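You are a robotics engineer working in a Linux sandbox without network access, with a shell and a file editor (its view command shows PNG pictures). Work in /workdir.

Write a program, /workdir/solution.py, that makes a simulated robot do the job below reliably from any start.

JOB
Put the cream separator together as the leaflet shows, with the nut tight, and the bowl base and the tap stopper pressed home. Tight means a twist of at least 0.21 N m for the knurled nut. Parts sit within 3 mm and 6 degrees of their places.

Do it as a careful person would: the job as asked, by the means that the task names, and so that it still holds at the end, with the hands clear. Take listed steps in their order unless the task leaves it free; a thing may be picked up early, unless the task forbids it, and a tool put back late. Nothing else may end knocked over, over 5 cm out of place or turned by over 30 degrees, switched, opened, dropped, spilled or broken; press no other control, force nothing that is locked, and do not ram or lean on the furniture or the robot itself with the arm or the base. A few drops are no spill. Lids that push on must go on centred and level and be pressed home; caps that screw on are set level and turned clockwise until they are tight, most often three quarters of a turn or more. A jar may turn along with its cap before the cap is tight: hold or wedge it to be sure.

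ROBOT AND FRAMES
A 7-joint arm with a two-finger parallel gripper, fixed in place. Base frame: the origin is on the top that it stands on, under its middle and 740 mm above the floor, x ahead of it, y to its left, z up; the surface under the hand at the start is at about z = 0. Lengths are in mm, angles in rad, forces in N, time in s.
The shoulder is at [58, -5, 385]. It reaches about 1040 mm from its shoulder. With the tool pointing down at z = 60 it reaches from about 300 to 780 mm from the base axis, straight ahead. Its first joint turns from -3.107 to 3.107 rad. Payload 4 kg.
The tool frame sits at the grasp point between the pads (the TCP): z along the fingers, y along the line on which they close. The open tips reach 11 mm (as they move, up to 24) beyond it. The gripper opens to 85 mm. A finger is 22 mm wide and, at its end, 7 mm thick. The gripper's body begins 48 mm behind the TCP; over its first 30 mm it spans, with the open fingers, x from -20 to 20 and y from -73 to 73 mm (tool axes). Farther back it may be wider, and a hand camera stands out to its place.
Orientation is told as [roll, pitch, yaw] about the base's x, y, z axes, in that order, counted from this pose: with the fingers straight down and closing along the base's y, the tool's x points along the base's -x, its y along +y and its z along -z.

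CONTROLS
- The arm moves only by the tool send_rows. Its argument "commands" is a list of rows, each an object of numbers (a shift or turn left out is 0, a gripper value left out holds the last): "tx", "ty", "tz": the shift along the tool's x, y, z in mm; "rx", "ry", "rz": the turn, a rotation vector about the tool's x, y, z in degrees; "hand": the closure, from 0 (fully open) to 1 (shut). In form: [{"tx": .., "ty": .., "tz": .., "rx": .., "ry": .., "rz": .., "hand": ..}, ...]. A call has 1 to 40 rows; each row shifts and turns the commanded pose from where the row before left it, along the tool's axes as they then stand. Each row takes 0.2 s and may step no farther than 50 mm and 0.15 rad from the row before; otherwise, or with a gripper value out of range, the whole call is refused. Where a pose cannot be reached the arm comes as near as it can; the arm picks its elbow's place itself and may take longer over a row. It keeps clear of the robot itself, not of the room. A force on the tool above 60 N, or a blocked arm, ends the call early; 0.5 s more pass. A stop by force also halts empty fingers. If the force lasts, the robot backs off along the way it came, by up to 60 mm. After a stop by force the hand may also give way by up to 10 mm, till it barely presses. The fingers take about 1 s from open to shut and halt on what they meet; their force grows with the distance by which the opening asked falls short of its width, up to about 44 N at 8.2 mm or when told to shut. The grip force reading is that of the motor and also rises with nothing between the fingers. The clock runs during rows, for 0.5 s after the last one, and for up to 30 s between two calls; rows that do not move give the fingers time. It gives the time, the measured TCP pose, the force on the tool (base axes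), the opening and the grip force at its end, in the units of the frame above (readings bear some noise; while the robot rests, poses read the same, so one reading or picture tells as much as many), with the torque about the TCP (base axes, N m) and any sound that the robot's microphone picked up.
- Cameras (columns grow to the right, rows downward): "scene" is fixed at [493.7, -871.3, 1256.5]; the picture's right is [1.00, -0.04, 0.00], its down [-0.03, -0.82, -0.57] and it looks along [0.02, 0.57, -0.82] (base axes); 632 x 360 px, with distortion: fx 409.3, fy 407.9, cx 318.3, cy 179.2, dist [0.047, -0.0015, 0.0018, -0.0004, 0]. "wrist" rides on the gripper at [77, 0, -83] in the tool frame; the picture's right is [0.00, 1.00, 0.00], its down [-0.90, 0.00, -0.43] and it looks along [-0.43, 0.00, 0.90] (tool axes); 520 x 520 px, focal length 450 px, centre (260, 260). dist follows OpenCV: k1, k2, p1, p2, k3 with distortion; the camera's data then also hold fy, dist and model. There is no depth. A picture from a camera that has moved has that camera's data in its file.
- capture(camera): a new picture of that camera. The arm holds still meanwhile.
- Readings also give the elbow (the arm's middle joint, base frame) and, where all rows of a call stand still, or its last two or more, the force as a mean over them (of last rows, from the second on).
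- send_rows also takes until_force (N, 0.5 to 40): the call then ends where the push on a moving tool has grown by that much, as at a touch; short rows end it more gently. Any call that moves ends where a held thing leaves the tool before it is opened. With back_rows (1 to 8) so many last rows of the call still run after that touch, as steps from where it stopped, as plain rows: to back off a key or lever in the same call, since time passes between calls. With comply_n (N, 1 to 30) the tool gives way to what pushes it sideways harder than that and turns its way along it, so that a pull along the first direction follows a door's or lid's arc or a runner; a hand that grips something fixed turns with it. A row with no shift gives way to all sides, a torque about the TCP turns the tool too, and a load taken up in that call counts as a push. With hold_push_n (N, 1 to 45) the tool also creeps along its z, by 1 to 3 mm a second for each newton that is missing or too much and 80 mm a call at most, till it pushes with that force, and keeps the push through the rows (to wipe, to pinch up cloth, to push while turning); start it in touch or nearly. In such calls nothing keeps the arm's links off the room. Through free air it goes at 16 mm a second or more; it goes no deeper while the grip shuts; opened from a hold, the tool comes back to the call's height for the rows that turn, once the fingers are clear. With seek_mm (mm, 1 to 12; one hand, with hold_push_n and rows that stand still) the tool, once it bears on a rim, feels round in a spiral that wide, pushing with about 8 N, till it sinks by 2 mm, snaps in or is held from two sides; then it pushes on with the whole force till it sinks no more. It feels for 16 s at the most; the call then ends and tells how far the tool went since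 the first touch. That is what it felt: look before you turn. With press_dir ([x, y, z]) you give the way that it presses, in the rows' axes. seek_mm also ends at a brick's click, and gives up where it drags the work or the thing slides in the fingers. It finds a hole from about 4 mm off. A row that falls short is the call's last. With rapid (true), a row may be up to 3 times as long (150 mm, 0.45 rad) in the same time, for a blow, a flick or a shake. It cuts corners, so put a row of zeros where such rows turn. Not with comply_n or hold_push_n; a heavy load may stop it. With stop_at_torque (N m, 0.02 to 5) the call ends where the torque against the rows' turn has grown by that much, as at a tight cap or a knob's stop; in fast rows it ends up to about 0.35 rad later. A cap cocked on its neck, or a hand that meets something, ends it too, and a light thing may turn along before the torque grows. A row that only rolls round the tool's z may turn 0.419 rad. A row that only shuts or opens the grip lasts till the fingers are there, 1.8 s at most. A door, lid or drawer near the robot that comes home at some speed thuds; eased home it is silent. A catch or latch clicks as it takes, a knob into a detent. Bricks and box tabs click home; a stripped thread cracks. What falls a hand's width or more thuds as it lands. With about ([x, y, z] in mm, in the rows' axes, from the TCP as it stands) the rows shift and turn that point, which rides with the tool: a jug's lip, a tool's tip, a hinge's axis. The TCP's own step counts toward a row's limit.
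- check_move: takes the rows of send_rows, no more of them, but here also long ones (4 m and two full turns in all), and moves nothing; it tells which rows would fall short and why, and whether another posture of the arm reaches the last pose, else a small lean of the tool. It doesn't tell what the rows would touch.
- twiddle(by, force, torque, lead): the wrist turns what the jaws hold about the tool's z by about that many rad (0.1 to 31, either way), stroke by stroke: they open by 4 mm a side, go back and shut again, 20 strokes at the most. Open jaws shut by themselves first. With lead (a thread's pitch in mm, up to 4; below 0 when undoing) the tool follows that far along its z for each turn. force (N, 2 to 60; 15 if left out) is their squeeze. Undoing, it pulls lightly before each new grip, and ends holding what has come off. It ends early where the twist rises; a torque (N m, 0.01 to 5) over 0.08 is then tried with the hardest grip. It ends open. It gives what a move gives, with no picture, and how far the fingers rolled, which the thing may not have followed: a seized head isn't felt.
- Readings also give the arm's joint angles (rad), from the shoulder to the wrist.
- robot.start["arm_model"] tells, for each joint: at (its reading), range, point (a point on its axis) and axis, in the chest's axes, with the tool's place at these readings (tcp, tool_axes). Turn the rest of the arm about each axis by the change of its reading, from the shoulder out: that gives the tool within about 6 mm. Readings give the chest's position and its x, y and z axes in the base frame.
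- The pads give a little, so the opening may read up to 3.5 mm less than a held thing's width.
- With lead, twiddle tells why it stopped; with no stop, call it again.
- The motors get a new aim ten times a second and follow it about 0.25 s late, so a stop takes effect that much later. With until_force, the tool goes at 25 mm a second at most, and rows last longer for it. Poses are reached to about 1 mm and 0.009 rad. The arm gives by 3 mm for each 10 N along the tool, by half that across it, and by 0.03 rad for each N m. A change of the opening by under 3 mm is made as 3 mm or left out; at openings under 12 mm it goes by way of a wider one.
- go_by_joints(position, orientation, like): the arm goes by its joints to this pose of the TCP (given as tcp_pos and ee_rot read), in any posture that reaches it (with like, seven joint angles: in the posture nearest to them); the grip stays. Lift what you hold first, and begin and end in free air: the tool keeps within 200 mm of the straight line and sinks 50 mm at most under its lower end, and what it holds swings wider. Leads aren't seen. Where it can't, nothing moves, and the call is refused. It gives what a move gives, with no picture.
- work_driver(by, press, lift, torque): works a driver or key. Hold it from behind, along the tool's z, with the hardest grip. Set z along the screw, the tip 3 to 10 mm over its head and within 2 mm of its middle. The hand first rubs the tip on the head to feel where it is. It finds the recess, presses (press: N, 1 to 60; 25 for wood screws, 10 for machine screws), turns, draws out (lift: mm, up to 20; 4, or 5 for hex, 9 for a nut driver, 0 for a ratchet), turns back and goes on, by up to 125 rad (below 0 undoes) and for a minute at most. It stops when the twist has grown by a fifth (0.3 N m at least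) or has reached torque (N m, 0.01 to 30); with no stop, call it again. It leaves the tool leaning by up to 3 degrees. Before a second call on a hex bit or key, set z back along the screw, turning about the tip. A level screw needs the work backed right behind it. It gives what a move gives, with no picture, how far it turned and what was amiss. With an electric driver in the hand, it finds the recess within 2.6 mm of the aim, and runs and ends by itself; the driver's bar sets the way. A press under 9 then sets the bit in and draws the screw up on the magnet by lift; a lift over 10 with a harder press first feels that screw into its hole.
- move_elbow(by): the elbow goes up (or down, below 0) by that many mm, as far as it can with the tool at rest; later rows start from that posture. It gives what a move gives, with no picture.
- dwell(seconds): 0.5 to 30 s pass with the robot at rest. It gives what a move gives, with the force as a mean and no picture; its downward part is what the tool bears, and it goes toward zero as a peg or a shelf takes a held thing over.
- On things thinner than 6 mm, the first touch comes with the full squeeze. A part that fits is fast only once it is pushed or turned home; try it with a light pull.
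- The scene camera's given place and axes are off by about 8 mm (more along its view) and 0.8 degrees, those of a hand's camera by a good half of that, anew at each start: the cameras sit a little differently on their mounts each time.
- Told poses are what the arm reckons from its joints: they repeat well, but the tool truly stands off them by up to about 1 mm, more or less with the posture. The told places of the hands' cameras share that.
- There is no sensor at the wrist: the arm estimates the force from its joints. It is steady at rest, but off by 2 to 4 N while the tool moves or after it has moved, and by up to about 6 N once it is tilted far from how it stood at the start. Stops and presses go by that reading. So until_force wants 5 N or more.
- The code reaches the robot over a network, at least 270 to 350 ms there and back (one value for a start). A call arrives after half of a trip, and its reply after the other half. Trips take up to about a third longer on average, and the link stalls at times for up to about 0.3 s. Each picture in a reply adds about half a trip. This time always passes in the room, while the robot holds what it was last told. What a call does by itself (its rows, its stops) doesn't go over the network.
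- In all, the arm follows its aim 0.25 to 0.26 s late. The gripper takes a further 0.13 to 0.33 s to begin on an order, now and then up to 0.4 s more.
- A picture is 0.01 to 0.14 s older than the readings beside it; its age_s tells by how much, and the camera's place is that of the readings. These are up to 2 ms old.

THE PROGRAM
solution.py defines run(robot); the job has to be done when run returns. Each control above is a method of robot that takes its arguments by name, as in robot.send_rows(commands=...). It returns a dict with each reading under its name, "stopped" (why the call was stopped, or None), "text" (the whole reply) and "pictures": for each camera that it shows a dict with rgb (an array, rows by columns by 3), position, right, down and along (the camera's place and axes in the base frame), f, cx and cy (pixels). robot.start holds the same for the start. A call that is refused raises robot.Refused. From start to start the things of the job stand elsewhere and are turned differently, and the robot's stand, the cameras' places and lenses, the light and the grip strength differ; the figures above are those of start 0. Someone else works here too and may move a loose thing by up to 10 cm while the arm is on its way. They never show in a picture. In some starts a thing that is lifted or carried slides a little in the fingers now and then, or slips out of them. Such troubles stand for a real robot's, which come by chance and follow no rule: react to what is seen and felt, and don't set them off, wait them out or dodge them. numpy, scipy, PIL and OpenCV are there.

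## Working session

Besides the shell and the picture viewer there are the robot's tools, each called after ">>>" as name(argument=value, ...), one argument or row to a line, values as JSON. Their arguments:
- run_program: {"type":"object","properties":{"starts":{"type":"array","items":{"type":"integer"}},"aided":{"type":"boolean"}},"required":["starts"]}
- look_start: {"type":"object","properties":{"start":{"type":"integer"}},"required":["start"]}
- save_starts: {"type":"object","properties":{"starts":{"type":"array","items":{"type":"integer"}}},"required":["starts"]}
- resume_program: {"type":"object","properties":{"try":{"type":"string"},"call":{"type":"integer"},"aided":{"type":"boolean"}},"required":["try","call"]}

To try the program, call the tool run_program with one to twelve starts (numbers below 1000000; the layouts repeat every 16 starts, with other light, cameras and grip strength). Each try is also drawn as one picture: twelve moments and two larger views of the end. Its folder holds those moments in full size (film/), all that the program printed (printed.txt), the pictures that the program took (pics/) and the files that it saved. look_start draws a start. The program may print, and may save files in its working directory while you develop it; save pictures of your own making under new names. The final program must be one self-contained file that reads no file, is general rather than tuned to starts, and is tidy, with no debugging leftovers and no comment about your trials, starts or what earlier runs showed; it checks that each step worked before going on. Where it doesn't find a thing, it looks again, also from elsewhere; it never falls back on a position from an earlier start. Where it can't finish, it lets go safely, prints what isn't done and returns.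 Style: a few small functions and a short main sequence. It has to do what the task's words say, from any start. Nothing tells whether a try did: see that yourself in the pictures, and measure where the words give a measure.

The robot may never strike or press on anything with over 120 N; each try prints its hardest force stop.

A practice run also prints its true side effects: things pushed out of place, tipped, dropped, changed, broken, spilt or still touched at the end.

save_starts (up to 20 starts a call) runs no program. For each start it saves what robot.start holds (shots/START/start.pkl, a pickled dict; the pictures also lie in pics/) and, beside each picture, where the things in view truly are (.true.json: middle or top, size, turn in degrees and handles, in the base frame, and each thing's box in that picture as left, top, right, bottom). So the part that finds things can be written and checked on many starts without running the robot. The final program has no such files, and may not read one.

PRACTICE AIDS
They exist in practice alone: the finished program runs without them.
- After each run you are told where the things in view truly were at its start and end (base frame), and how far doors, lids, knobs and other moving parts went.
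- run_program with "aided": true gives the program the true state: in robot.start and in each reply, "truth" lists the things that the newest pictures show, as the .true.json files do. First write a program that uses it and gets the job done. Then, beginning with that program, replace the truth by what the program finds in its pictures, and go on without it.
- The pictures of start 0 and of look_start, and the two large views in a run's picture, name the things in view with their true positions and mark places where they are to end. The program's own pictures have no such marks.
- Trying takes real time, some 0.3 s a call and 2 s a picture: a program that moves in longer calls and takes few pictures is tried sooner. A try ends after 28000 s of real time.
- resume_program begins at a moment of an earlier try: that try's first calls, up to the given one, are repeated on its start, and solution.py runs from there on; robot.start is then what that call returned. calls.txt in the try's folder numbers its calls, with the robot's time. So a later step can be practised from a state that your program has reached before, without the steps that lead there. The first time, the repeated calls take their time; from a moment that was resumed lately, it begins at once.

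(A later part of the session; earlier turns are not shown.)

View /workdir/tmp/sc0.png

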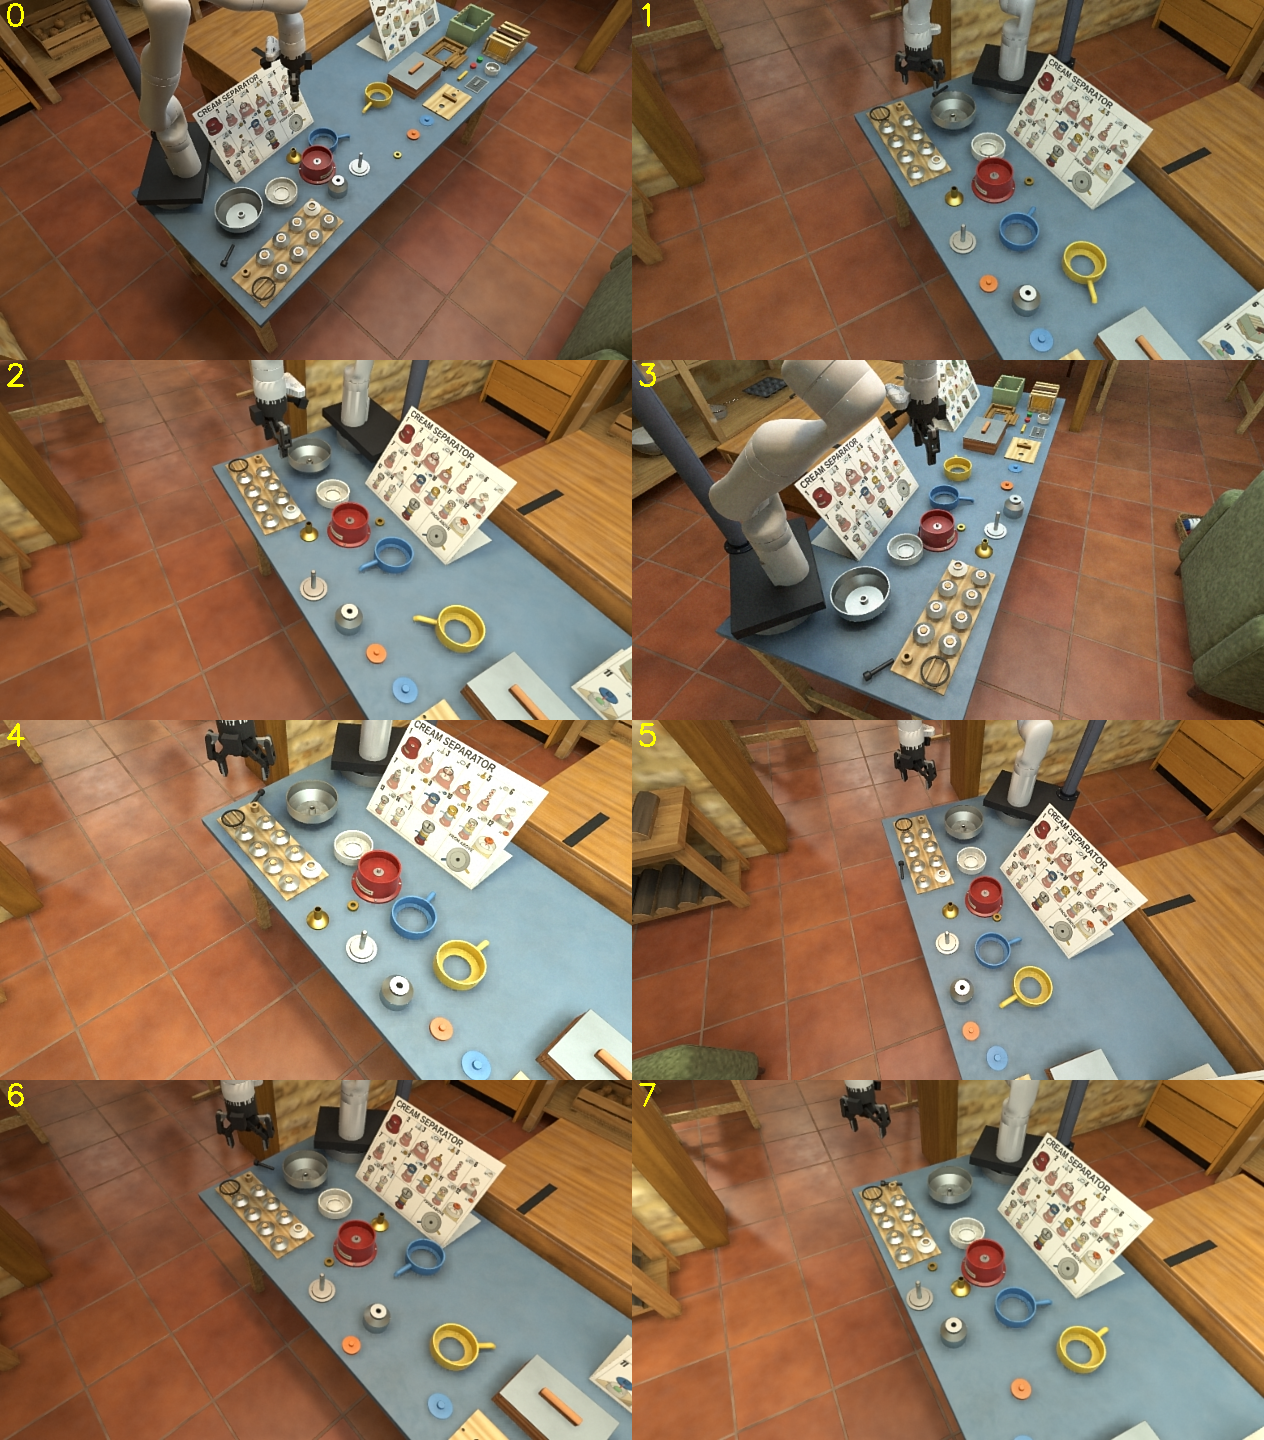

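View /workdir/tmp/sc1.png

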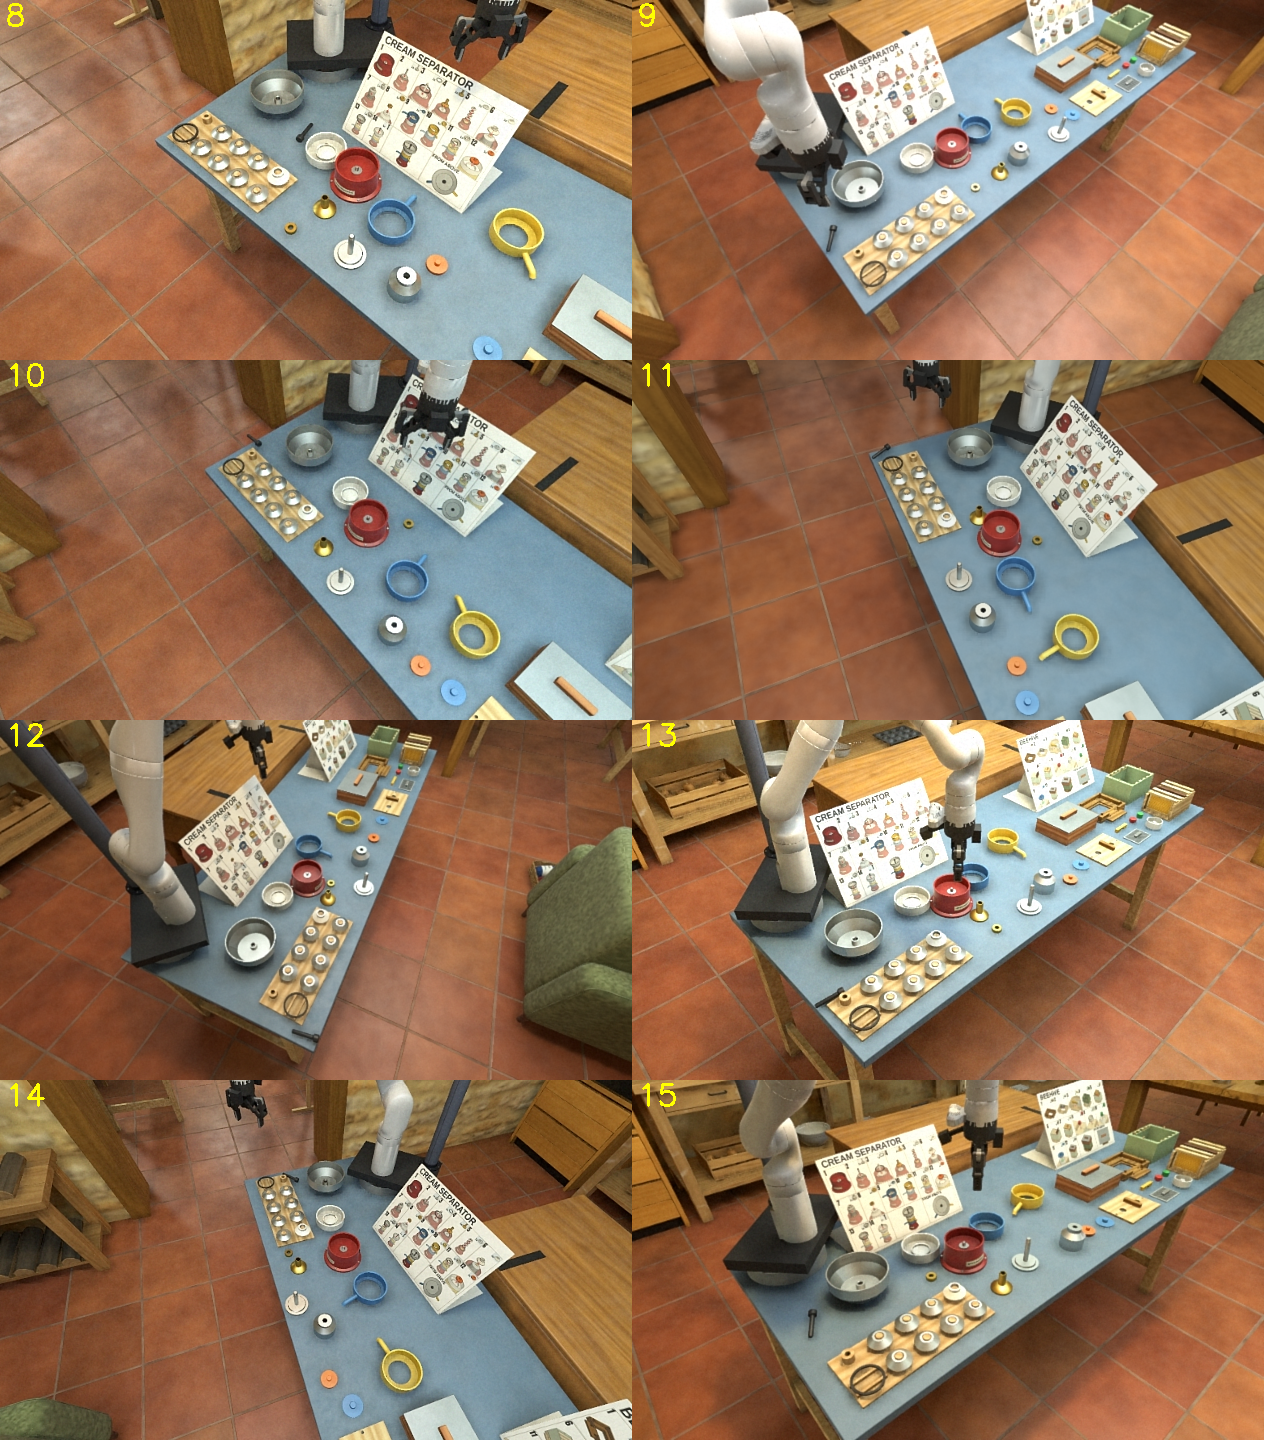

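View /workdir/tmp/wr.png

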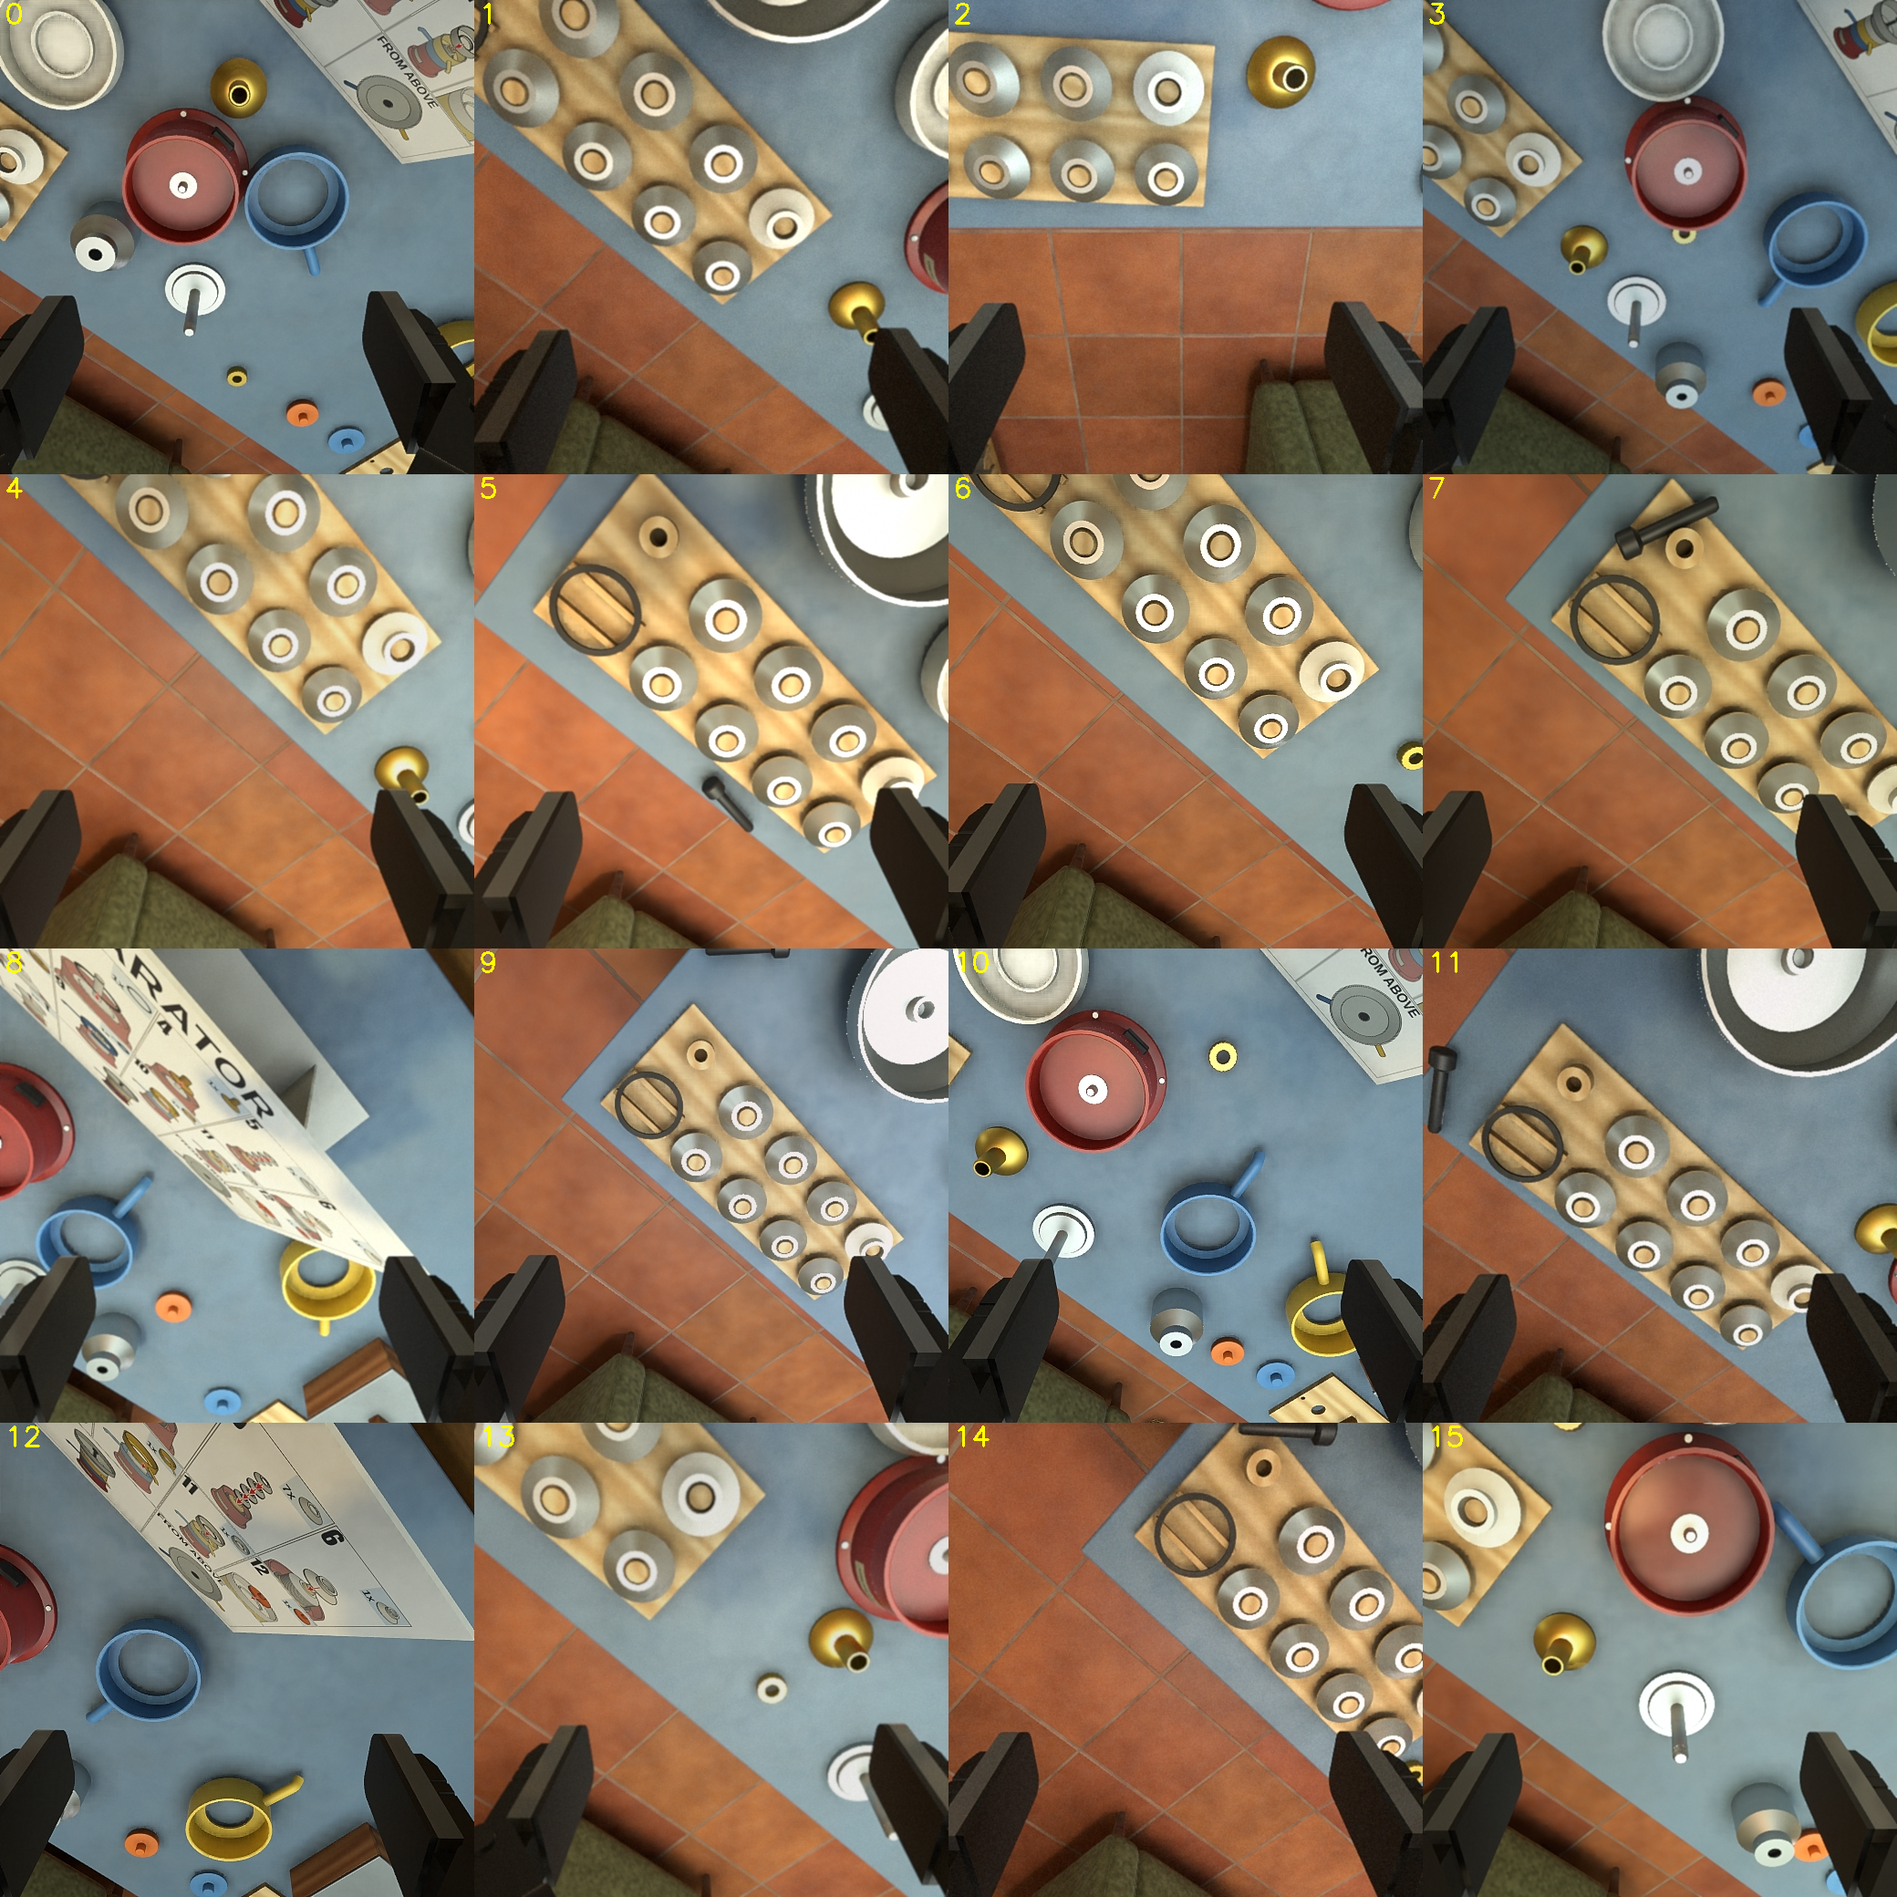

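```bash
cd /workdir; python3 -c "
import json
for s in range(16):
    t=json.load(open(f'shots/{s}/pics/000_scene.true.json'))
    print('---',s, [k for k in t if k!='things'])
    for th in t['things']:
        if th['name']=='bowl disc' and s>0: continue
        print('  ',th['name'],th['centre'],th['size'],th['yaw'],th['tilt'],th['foot_top_z'],{k:v for k,v in th.items() if k not in ('name','centre','size','yaw','tilt','foot_top_z','box')} or '')
"
```

```text
--- 0 ['time_s']
   sealing ring [333.0, -416.0, 20.0] [74.0, 74.0, 4.0] 48.0 0 [18.0, 22.0] 
   milk distributor [424.0, 105.0, 28.0] [60.0, 60.0, 55.0] 39.0 0 [0.0, 55.0] 
   bowl disc [389.0, -361.0, 27.0] [60.0, 60.0, 14.0] 48.0 0 [20.0, 34.0] 
   bowl disc [441.0, -303.0, 27.0] [60.0, 60.0, 14.0] 48.0 0 [20.0, 34.0] 
   bowl disc [493.0, -245.0, 27.0] [60.0, 60.0, 14.0] 48.0 0 [20.0, 34.0] 
   bowl disc [546.0, -187.0, 27.0] [60.0, 60.0, 14.0] 48.0 0 [20.0, 34.0] 
   bowl disc [333.0, -311.0, 27.0] [60.0, 60.0, 14.0] 48.0 0 [20.0, 34.0] 
   bowl disc [385.0, -253.0, 27.0] [60.0, 60.0, 14.0] 48.0 0 [20.0, 34.0] 
   bowl disc [437.0, -195.0, 27.0] [60.0, 60.0, 14.0] 48.0 0 [20.0, 34.0] 
   top disc [489.0, -137.0, 31.0] [60.0, 60.0, 22.0] 48.0 0 [20.0, 42.0] 
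   bowl hood [584.0, -52.0, 34.0] [72.0, 72.0, 68.0] 51.0 0 [0.0, 68.0] 
   milk spout [567.0, 176.0, 21.0] [114.0, 172.0, 41.0] -72.0 0 [0.0, 42.0] 
   cream spout [765.0, 391.0, 23.0] [114.0, 172.0, 45.0] 140.0 0 [0.0, 45.0] 
   float chamber [381.0, -66.0, 19.0] [114.0, 114.0, 37.0] 47.0 0 [0.0, 37.0] 
   float [901.0, 200.0, 12.0] [50.0, 50.0, 23.0] 141.0 0 [0.0, 23.0] 
   milk tank [244.0, -152.0, 37.0] [160.0, 160.0, 73.0] 47.0 0 [0.0, 73.0] 
--- 1 ['time_s']
   sealing ring [314.0, -421.0, 20.0] [74.0, 74.0, 4.0] 44.0 0 [18.0, 22.0] 
   milk distributor [597.0, -61.0, 28.0] [60.0, 60.0, 55.0] -9.0 0 [0.0, 55.0] 
   top disc [487.0, -152.0, 31.0] [60.0, 60.0, 22.0] 44.0 0 [20.0, 42.0] 
   bowl hood [883.0, 219.0, 34.0] [72.0, 72.0, 68.0] 134.0 0 [0.0, 68.0] 
   milk spout [649.0, 167.0, 21.0] [114.0, 172.0, 41.0] 75.0 0 [0.0, 41.0] 
   cream spout [754.0, 363.0, 23.0] [114.0, 172.0, 45.0] -68.0 0 [0.0, 45.0] 
   float chamber [372.0, -5.0, 19.0] [114.0, 114.0, 37.0] 145.0 0 [0.0, 37.0] 
   float [856.0, 112.0, 12.0] [50.0, 50.0, 23.0] -52.0 0 [0.0, 23.0] 
   milk tank [259.0, -162.0, 37.0] [160.0, 160.0, 73.0] 51.0 0 [0.0, 73.0] 
--- 2 ['time_s']
   sealing ring [517.0, -71.0, 20.0] [74.0, 74.0, 4.0] 87.0 0 [18.0, 22.0] 
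   milk distributor [448.0, 342.0, 28.0] [60.0, 60.0, 55.0] 97.0 0 [0.0, 55.0] 
   top disc [460.0, 244.0, 31.0] [60.0, 60.0, 22.0] 87.0 0 [20.0, 42.0] 
   bowl hood [511.0, 667.0, 34.0] [72.0, 72.0, 68.0] 120.0 0 [0.0, 68.0] 
   milk spout [307.0, 553.0, 21.0] [114.0, 172.0, 41.0] -97.0 0 [0.0, 41.0] 
   cream spout [298.0, 810.0, 23.0] [114.0, 172.0, 45.0] -139.0 0 [0.0, 45.0] 
   float chamber [294.0, 237.0, 19.0] [114.0, 114.0, 37.0] 157.0 0 [0.0, 37.0] 
   float [498.0, 775.0, 12.0] [50.0, 50.0, 23.0] -26.0 0 [0.0, 23.0] 
   milk tank [279.0, 47.0, 37.0] [160.0, 160.0, 73.0] 87.0 0 [0.0, 73.0] 
--- 3 ['time_s']
   sealing ring [325.0, -383.0, 20.0] [74.0, 74.0, 4.0] 42.0 0 [18.0, 22.0] 
   milk distributor [627.0, -78.0, 28.0] [60.0, 60.0, 55.0] 124.0 0 [0.0, 55.0] 
   top disc [510.0, -122.0, 31.0] [60.0, 60.0, 22.0] 42.0 0 [20.0, 42.0] 
   bowl hood [817.0, 48.0, 34.0] [72.0, 72.0, 68.0] 31.0 0 [0.0, 68.0] 
   milk spout [633.0, 190.0, 21.0] [114.0, 172.0, 41.0] -115.0 0 [0.0, 41.0] 
   cream spout [740.0, 373.0, 23.0] [114.0, 172.0, 45.0] -21.0 0 [0.0, 45.0] 
   float chamber [388.0, 19.0, 19.0] [114.0, 114.0, 37.0] -68.0 0 [0.0, 37.0] 
   float [872.0, 185.0, 12.0] [50.0, 50.0, 23.0] -84.0 0 [0.0, 23.0] 
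   milk tank [216.0, -112.0, 37.0] [160.0, 160.0, 73.0] 54.0 0 [0.0, 73.0] 
--- 4 ['time_s']
   sealing ring [332.0, -411.0, 20.0] [74.0, 74.0, 4.0] 45.0 0 [18.0, 22.0] 
   milk distributor [656.0, -102.0, 28.0] [60.0, 60.0, 55.0] -98.0 0 [0.0, 55.0] 
   top disc [503.0, -142.0, 31.0] [60.0, 60.0, 22.0] 45.0 0 [20.0, 42.0] 
   bowl hood [838.0, 105.0, 34.0] [72.0, 72.0, 68.0] 42.0 0 [0.0, 68.0] 
   milk spout [604.0, 160.0, 21.0] [114.0, 172.0, 41.0] 58.0 0 [0.0, 41.0] 
   cream spout [728.0, 272.0, 23.0] [114.0, 172.0, 45.0] 45.0 0 [0.0, 45.0] 
   float chamber [407.0, -29.0, 19.0] [114.0, 114.0, 37.0] 35.0 0 [0.0, 37.0] 
   float [903.0, 207.0, 12.0] [50.0, 50.0, 23.0] 51.0 0 [0.0, 23.0] 
   milk tank [262.0, -172.0, 37.0] [160.0, 160.0, 73.0] 50.0 0 [0.0, 73.0] 
--- 5 ['time_s']
   sealing ring [322.0, -406.0, 20.0] [74.0, 74.0, 4.0] 45.0 0 [18.0, 22.0] 
   milk distributor [607.0, -45.0, 28.0] [60.0, 60.0, 55.0] 57.0 0 [0.0, 55.0] 
   top disc [492.0, -136.0, 31.0] [60.0, 60.0, 22.0] 45.0 0 [20.0, 42.0] 
   bowl hood [853.0, 114.0, 34.0] [72.0, 72.0, 68.0] 31.0 0 [0.0, 68.0] 
   milk spout [666.0, 166.0, 21.0] [114.0, 172.0, 41.0] 51.0 0 [0.0, 41.0] 
   cream spout [769.0, 283.0, 23.0] [114.0, 172.0, 45.0] -124.0 0 [0.0, 45.0] 
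   float chamber [377.0, -67.0, 19.0] [114.0, 114.0, 37.0] -23.0 0 [0.0, 37.0] 
   float [939.0, 184.0, 12.0] [50.0, 50.0, 23.0] 120.0 0 [0.0, 23.0] 
   milk tank [229.0, -168.0, 37.0] [160.0, 160.0, 73.0] 43.0 0 [0.0, 73.0] 
--- 6 ['time_s']
   sealing ring [303.0, -408.0, 20.0] [74.0, 74.0, 4.0] 44.0 0 [18.0, 22.0] 
   milk distributor [404.0, 123.0, 28.0] [60.0, 60.0, 55.0] -153.0 0 [0.0, 55.0] 
   top disc [476.0, -139.0, 31.0] [60.0, 60.0, 22.0] 44.0 0 [20.0, 42.0] 
   bowl hood [760.0, 116.0, 34.0] [72.0, 72.0, 68.0] -90.0 0 [0.0, 68.0] 
   milk spout [554.0, 236.0, 21.0] [114.0, 172.0, 41.0] -142.0 0 [0.0, 41.0] 
   cream spout [816.0, 346.0, 23.0] [114.0, 172.0, 45.0] 10.0 0 [0.0, 45.0] 
   float chamber [342.0, -32.0, 19.0] [114.0, 114.0, 37.0] 44.0 0 [0.0, 37.0] 
   float [840.0, 53.0, 12.0] [50.0, 50.0, 23.0] -151.0 0 [0.0, 23.0] 
   milk tank [220.0, -149.0, 37.0] [160.0, 160.0, 73.0] 43.0 0 [0.0, 73.0] 
--- 7 ['time_s']
   sealing ring [339.0, -425.0, 20.0] [74.0, 74.0, 4.0] 46.0 0 [18.0, 22.0] 
   milk distributor [608.0, 3.0, 28.0] [60.0, 60.0, 55.0] -140.0 0 [0.0, 55.0] 
   top disc [503.0, -150.0, 31.0] [60.0, 60.0, 22.0] 46.0 0 [20.0, 42.0] 
   bowl hood [761.0, 34.0, 34.0] [72.0, 72.0, 68.0] -11.0 0 [0.0, 68.0] 
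   milk spout [613.0, 196.0, 21.0] [114.0, 172.0, 41.0] 32.0 0 [0.0, 41.0] 
   cream spout [670.0, 377.0, 23.0] [114.0, 172.0, 45.0] 56.0 0 [0.0, 45.0] 
   float chamber [408.0, -43.0, 19.0] [114.0, 114.0, 37.0] -6.0 0 [0.0, 37.0] 
   float [841.0, 239.0, 12.0] [50.0, 50.0, 23.0] 39.0 0 [0.0, 23.0] 
   milk tank [236.0, -164.0, 37.0] [160.0, 160.0, 73.0] 79.0 0 [0.0, 73.0] 
--- 8 ['time_s']
   sealing ring [323.0, -429.0, 20.0] [74.0, 74.0, 4.0] 44.0 0 [18.0, 22.0] 
   milk distributor [597.0, -42.0, 28.0] [60.0, 60.0, 55.0] 152.0 0 [0.0, 55.0] 
   top disc [497.0, -161.0, 31.0] [60.0, 60.0, 22.0] 44.0 0 [20.0, 42.0] 
   bowl hood [823.0, 123.0, 34.0] [72.0, 72.0, 68.0] -161.0 0 [0.0, 68.0] 
   milk spout [635.0, 138.0, 21.0] [114.0, 172.0, 41.0] 46.0 0 [0.0, 41.0] 
   cream spout [732.0, 415.0, 23.0] [114.0, 172.0, 45.0] -85.0 0 [0.0, 45.0] 
   float chamber [414.0, -28.0, 19.0] [114.0, 114.0, 37.0] -131.0 0 [0.0, 38.0] 
   float [771.0, 212.0, 12.0] [50.0, 50.0, 23.0] -112.0 0 [0.0, 23.0] 
   milk tank [199.0, -163.0, 37.0] [160.0, 160.0, 73.0] 41.0 0 [0.0, 73.0] 
--- 9 ['time_s']
   sealing ring [328.0, -419.0, 20.0] [74.0, 74.0, 4.0] 44.0 0 [18.0, 22.0] 
   milk distributor [684.0, -30.0, 28.0] [60.0, 60.0, 55.0] -157.0 0 [0.0, 55.0] 
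   top disc [502.0, -151.0, 31.0] [60.0, 60.0, 22.0] 44.0 0 [20.0, 42.0] 
   bowl hood [749.0, 42.0, 34.0] [72.0, 72.0, 68.0] 46.0 0 [0.0, 68.0] 
   milk spout [578.0, 173.0, 21.0] [114.0, 172.0, 41.0] 38.0 0 [0.0, 41.0] 
   cream spout [724.0, 274.0, 23.0] [114.0, 172.0, 45.0] 44.0 0 [0.0, 45.0] 
   float chamber [393.0, 0.0, 19.0] [114.0, 114.0, 37.0] 116.0 0 [0.0, 37.0] 
   float [888.0, 300.0, 12.0] [50.0, 50.0, 23.0] -56.0 0 [0.0, 23.0] 
   milk tank [229.0, -144.0, 37.0] [160.0, 160.0, 73.0] 35.0 0 [0.0, 73.0] 
--- 10 ['time_s']
   sealing ring [320.0, -416.0, 20.0] [74.0, 74.0, 4.0] 46.0 0 [18.0, 22.0] 
   milk distributor [596.0, -80.0, 28.0] [60.0, 60.0, 55.0] 66.0 0 [0.0, 55.0] 
   top disc [484.0, -142.0, 31.0] [60.0, 60.0, 22.0] 46.0 0 [20.0, 42.0] 
   bowl hood [836.0, 124.0, 34.0] [72.0, 72.0, 68.0] 36.0 0 [0.0, 68.0] 
   milk spout [666.0, 179.0, 21.0] [114.0, 172.0, 41.0] 57.0 0 [0.0, 41.0] 
   cream spout [798.0, 325.0, 23.0] [114.0, 172.0, 45.0] 106.0 0 [0.0, 45.0] 
   float chamber [397.0, -13.0, 19.0] [114.0, 114.0, 37.0] 177.0 0 [0.0, 37.0] 
   float [915.0, 198.0, 12.0] [50.0, 50.0, 23.0] -83.0 0 [0.0, 23.0] 
   milk tank [231.0, -164.0, 37.0] [160.0, 160.0, 73.0] 48.0 0 [0.0, 73.0] 
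--- 11 ['time_s']
   sealing ring [358.0, -406.0, 20.0] [74.0, 74.0, 4.0] 47.0 0 [18.0, 22.0] 
   milk distributor [458.0, -44.0, 28.0] [60.0, 60.0, 55.0] 104.0 0 [0.0, 55.0] 
   top disc [520.0, -131.0, 31.0] [60.0, 60.0, 22.0] 47.0 0 [20.0, 42.0] 
   bowl hood [802.0, 95.0, 34.0] [72.0, 72.0, 68.0] 40.0 0 [0.0, 68.0] 
   milk spout [661.0, 156.0, 21.0] [114.0, 172.0, 41.0] -50.0 0 [0.0, 41.0] 
   cream spout [782.0, 325.0, 23.0] [114.0, 172.0, 45.0] -128.0 0 [0.0, 45.0] 
   float chamber [333.0, -2.0, 19.0] [114.0, 114.0, 37.0] -42.0 0 [0.0, 37.0] 
   float [890.0, 224.0, 12.0] [50.0, 50.0, 23.0] -102.0 0 [0.0, 23.0] 
   milk tank [207.0, -173.0, 37.0] [160.0, 160.0, 73.0] 47.0 0 [0.0, 73.0] 
--- 12 ['time_s']
   sealing ring [319.0, -391.0, 20.0] [74.0, 74.0, 4.0] 43.0 0 [18.0, 22.0] 
   milk distributor [558.0, -57.0, 28.0] [60.0, 60.0, 55.0] -58.0 0 [0.0, 55.0] 
   top disc [501.0, -128.0, 31.0] [60.0, 60.0, 22.0] 43.0 0 [20.0, 42.0] 
   bowl hood [759.0, 83.0, 34.0] [72.0, 72.0, 68.0] 36.0 0 [0.0, 68.0] 
   milk spout [600.0, 198.0, 21.0] [114.0, 172.0, 41.0] -139.0 0 [0.0, 41.0] 
   cream spout [790.0, 333.0, 23.0] [114.0, 172.0, 45.0] 33.0 0 [0.0, 45.0] 
   float chamber [382.0, 12.0, 19.0] [114.0, 114.0, 37.0] -141.0 0 [0.0, 37.0] 
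   float [875.0, 180.0, 12.0] [50.0, 50.0, 23.0] 108.0 0 [0.0, 23.0] 
   milk tank [247.0, -157.0, 37.0] [160.0, 160.0, 73.0] 43.0 0 [0.0, 73.0] 
--- 13 ['time_s']
   sealing ring [311.0, -415.0, 20.0] [74.0, 74.0, 4.0] 47.0 0 [18.0, 22.0] 
   milk distributor [601.0, -9.0, 28.0] [60.0, 60.0, 55.0] 39.0 0 [0.0, 55.0] 
   top disc [473.0, -139.0, 31.0] [60.0, 60.0, 22.0] 47.0 0 [20.0, 42.0] 
   bowl hood [818.0, 141.0, 34.0] [72.0, 72.0, 68.0] -44.0 0 [0.0, 68.0] 
   milk spout [565.0, 189.0, 21.0] [114.0, 172.0, 41.0] 31.0 0 [0.0, 41.0] 
   cream spout [716.0, 369.0, 23.0] [114.0, 172.0, 45.0] -136.0 0 [0.0, 45.0] 
   float chamber [389.0, 32.0, 19.0] [114.0, 114.0, 37.0] -113.0 0 [0.0, 37.0] 
   float [915.0, 185.0, 12.0] [50.0, 50.0, 23.0] -72.0 0 [0.0, 23.0] 
   milk tank [243.0, -153.0, 37.0] [160.0, 160.0, 73.0] 63.0 0 [0.0, 73.0] 
--- 14 ['time_s']
   sealing ring [274.0, -448.0, 20.0] [74.0, 74.0, 4.0] 45.0 0 [18.0, 22.0] 
   milk distributor [593.0, -115.0, 28.0] [60.0, 60.0, 55.0] 154.0 0 [0.0, 55.0] 
   top disc [444.0, -176.0, 31.0] [60.0, 60.0, 22.0] 45.0 0 [20.0, 42.0] 
   bowl hood [764.0, 72.0, 34.0] [72.0, 72.0, 68.0] 49.0 0 [0.0, 68.0] 
   milk spout [595.0, 137.0, 21.0] [114.0, 172.0, 41.0] -122.0 0 [0.0, 41.0] 
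   cream spout [772.0, 307.0, 23.0] [114.0, 172.0, 45.0] 144.0 0 [0.0, 45.0] 
   float chamber [338.0, -106.0, 19.0] [114.0, 114.0, 37.0] 45.0 0 [0.0, 37.0] 
   float [900.0, 152.0, 12.0] [50.0, 50.0, 23.0] -56.0 0 [0.0, 23.0] 
   milk tank [157.0, -213.0, 37.0] [160.0, 160.0, 73.0] 46.0 0 [0.0, 73.0] 
--- 15 ['time_s']
   sealing ring [335.0, -394.0, 20.0] [74.0, 74.0, 4.0] 47.0 0 [18.0, 22.0] 
   milk distributor [622.0, -69.0, 28.0] [60.0, 60.0, 55.0] -124.0 0 [0.0, 55.0] 
   top disc [498.0, -118.0, 31.0] [60.0, 60.0, 22.0] 47.0 0 [20.0, 42.0] 
   bowl hood [840.0, 145.0, 34.0] [72.0, 72.0, 68.0] 45.0 0 [0.0, 68.0] 
   milk spout [557.0, 176.0, 21.0] [114.0, 172.0, 41.0] 135.0 0 [0.0, 41.0] 
   cream spout [707.0, 366.0, 23.0] [114.0, 172.0, 45.0] 154.0 0 [0.0, 45.0] 
   float chamber [383.0, 65.0, 19.0] [114.0, 114.0, 37.0] -127.0 0 [0.0, 37.0] 
   float [901.0, 215.0, 12.0] [50.0, 50.0, 23.0] 131.0 0 [0.0, 23.0] 
   milk tank [245.0, -109.0, 37.0] [160.0, 160.0, 73.0] 51.0 0 [0.0, 73.0] 
```

```bash
cd /workdir; mkdir -p dev; cat > dev/lib0.py <<'EOF'
import numpy as np, cv2, pickle, time
from scipy.spatial.transform import Rotation as Rot
R0 = np.diag([-1.0, 1.0, -1.0])
def rot_of(rpy): return Rot.from_euler('xyz', rpy).as_matrix() @ R0
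def rpy_of(R): return Rot.from_matrix(R @ R0).as_euler('xyz')
CAM_P = np.array([77.0, 0, -83]); 
CAM_R = np.array([[0, 1, 0], [-0.9010, 0, -0.4339], [-0.4339, 0, 0.9010]]).T
def unit(v): v=np.array(v,float); return v/np.linalg.norm(v)
def pose_for_cam(pos, target, up=(0,0,1)):
    a = unit(np.array(target,float)-pos); r = unit(np.cross(a, up)); d = np.cross(a, r)
    R = np.column_stack([r, d, a]) @ CAM_R.T
    R = Rot.from_matrix(R).as_matrix()
    return np.array(pos) - R @ CAM_P, R
class Arm:
    def __init__(s, robot):
        s.robot = robot; s.take(robot.start); s.n=0
    def take(s, r):
        s.r = r; s.p = np.array(r['tcp_pos'], float); s.R = rot_of(r['ee_rot']); return r
    def rows(s, p0, R0_, p1, R1, step=40, turn=0.12):
        rv = Rot.from_matrix(R0_.T @ R1).as_rotvec()
        n = int(max(1, np.ceil(np.linalg.norm(p1-p0)/step), np.ceil(np.linalg.norm(rv)/turn)))
        out = []
        for i in range(n):
            Ri = R0_ @ Rot.from_rotvec(rv*i/n).as_matrix()
            t = Ri.T @ (p1-p0)/n; d = np.degrees(rv/n)
            out.append(dict(tx=t[0], ty=t[1], tz=t[2], rx=d[0], ry=d[1], rz=d[2]))
        return out
    def go(s, p, R=None, step=40, **kw):
        R = s.R if R is None else R
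        rows = s.rows(s.p, s.R, np.array(p,float), R, step)
        for i in range(0, len(rows), 40):
            r = s.take(s.robot.send_rows(commands=rows[i:i+40], **kw))
        print('go', np.round(p,1), 'err', np.round(s.p-p,1), np.round(Rot.from_matrix(R.T@s.R).as_rotvec(),3), r['stopped'], list(r.get('pictures',{})), r['joint angles'], r['ft_force'])
        return r
    def snap(s, name, cam='wrist'):
        r = s.robot.capture(camera=cam)
        pickle.dump(r, open(f'{name}.pkl','wb'))
        return r
EOF
cat dev/lib0.py > solution.py; cat >> solution.py <<'EOF'
def run(robot):
    print([a for a in dir(robot) if not a.startswith('_')])
    A = Arm(robot)
    print(robot.start.get('truth'))
    n = unit([0.74,-0.67,0.45]); c = np.array([250,190,130.]); e = unit([0.67,0.74,0])
    p,R = pose_for_cam(c+n*430, c)
    t=time.time()
    print(robot.check_move(commands=A.rows(A.p,A.R,p,R)[:40])['text'])
    r=robot.go_by_joints(position=list(p), orientation=list(rpy_of(R)))
    A.take(r); print(r['text'], time.time()-t)
    r=A.snap('leaf'); print(r['text'], r.keys())
    r=A.go(p+[0,0,10]); print(r['text'])
EOF
```

```text
(no output)
```

>>> run_program(
  starts=[0],
  aided=true,
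)

```text
start 0: the program crashed; ended at 1 s after 2 calls; force stops 0; side effects: none; picture: runs/003_start0/film.png
truly, at the start (base frame, mm): sealing ring middle [333.0, -416.0, 20.0], turned 48.0 degrees; milk distributor middle [424.0, 105.0, 28.0], turned 39.0 degrees; bowl disc middle [389.0, -361.0, 27.0], turned 48.0 degrees; bowl disc middle [441.0, -303.0, 27.0], turned 48.0 degrees; bowl disc middle [493.0, -245.0, 27.0], turned 48.0 degrees; bowl disc middle [546.0, -187.0, 27.0], turned 48.0 degrees; bowl disc middle [333.0, -311.0, 27.0], turned 48.0 degrees; bowl disc middle [385.0, -253.0, 27.0], turned 48.0 degrees; bowl disc middle [437.0, -195.0, 27.0], turned 48.0 degrees; top disc middle [489.0, -137.0, 31.0], turned 48.0 degrees; bowl hood middle [584.0, -52.0, 34.0], turned 51.0 degrees; milk spout middle [567.0, 176.0, 21.0], turned -72.0 degrees; cream spout middle [765.0, 391.0, 23.0], turned 140.0 degrees; float chamber middle [381.0, -66.0, 19.0], turned 47.0 degrees; float middle [901.0, 200.0, 12.0], turned 141.0 degrees; milk tank middle [244.0, -152.0, 37.0], turned 47.0 degrees
truly, at the end (base frame, mm): sealing ring middle [333.0, -416.0, 20.0], turned 48.0 degrees; milk distributor middle [424.0, 105.0, 28.0], turned 39.0 degrees; bowl disc middle [389.0, -361.0, 27.0], turned 48.0 degrees; bowl disc middle [441.0, -303.0, 27.0], turned 48.0 degrees; bowl disc middle [493.0, -245.0, 27.0], turned 48.0 degrees; bowl disc middle [546.0, -187.0, 27.0], turned 48.0 degrees; bowl disc middle [333.0, -311.0, 27.0], turned 48.0 degrees; bowl disc middle [385.0, -253.0, 27.0], turned 48.0 degrees; bowl disc middle [437.0, -195.0, 27.0], turned 48.0 degrees; top disc middle [489.0, -137.0, 31.0], turned 48.0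 degrees; bowl hood middle [584.0, -52.0, 34.0], turned 51.0 degrees; milk spout middle [567.0, 176.0, 21.0], turned -72.0 degrees; cream spout middle [765.0, 391.0, 23.0], turned 140.0 degrees; float chamber middle [381.0, -66.0, 19.0], turned 47.0 degrees; float middle [901.0, 200.0, 12.0], turned 141.0 degrees; milk tank middle [244.0, -152.0, 37.0], turned 47.0 degrees
[20.0, 34.0]}, {'name': 'bowl disc', 'centre': [493.0, -245.0, 27.0], 'size': [60.0, 60.0, 14.0], 'yaw': 48.0, 'tilt': 0, 'foot_top_z': [20.0, 34.0]}, {'name': 'bowl disc', 'centre': [546.0, -187.0, 27.0], 'size': [60.0, 60.0, 14.0], 'yaw': 48.0, 'tilt': 0, 'foot_top_z': [20.0, 34.0]}, {'name': 'bowl disc', 'centre': [333.0, -311.0, 27.0], 'size': [60.0, 60.0, 14.0], 'yaw': 48.0, 'tilt': 0, 'foot_top_z': [20.0, 34.0]}, {'name': 'bowl disc', 'centre': [385.0, -253.0, 27.0], 'size': [60.0, 60.0, 14.0], 'yaw': 48.0, 'tilt': 0, 'foot_top_z': [20.0, 34.0]}, {'name': 'bowl disc', 'centre': [437.0, -195.0, 27.0], 'size': [60.0, 60.0, 14.0], 'yaw': 48.0, 'tilt': 0, 'foot_top_z': [20.0, 34.0]}, {'name': 'top disc', 'centre': [489.0, -137.0, 31.0], 'size': [60.0, 60.0, 22.0], 'yaw': 48.0, 'tilt': 0, 'foot_top_z': [20.0, 42.0]}, {'name': 'bowl hood', 'centre': [584.0, -52.0, 34.0], 'size': [72.0, 72.0, 68.0], 'yaw': 51.0, 'tilt': 0, 'foot_top_z': [0.0, 68.0]}, {'name': 'milk spout', 'centre': [567.0, 176.0, 21.0], 'size': [114.0, 172.0, 41.0], 'yaw': -72.0, 'tilt': 0, 'foot_top_z': [0.0, 42.0]}, {'name': 'cream spout', 'centre': [765.0, 391.0, 23.0], 'size': [114.0, 172.0, 45.0], 'yaw': 140.0, 'tilt': 0, 'foot_top_z': [0.0, 45.0]}, {'name': 'float chamber', 'centre': [381.0, -66.0, 19.0], 'size': [114.0, 114.0, 37.0], 'yaw': 47.0, 'tilt': 0, 'foot_top_z': [0.0, 37.0]}, {'name': 'float', 'centre': [901.0, 200.0, 12.0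], 'size': [50.0, 50.0, 23.0], 'yaw': 141.0, 'tilt': 0, 'foot_top_z': [0.0, 23.0]}, {'name': 'milk tank', 'centre': [244.0, -152.0, 37.0], 'size': [160.0, 160.0, 73.0], 'yaw': 47.0, 'tilt': 0, 'foot_top_z': [0.0, 73.0]}]
would fall short: row 11, 12, 13, 14, 15 (row 11: joint 6 at its end (1 is at the shoulder); short by 5.0 mm and 0.052 rad; no clear posture reaches the last pose from here; it does with the tool turned by [0.0, 0.0, -0.262] rad about the base axes)
Traceback (most recent call last):
  File "solution.py", line 47, in run
    r=robot.go_by_joints(position=list(p), orientation=list(rpy_of(R)))
Refused: it found no way there; nothing moved
```

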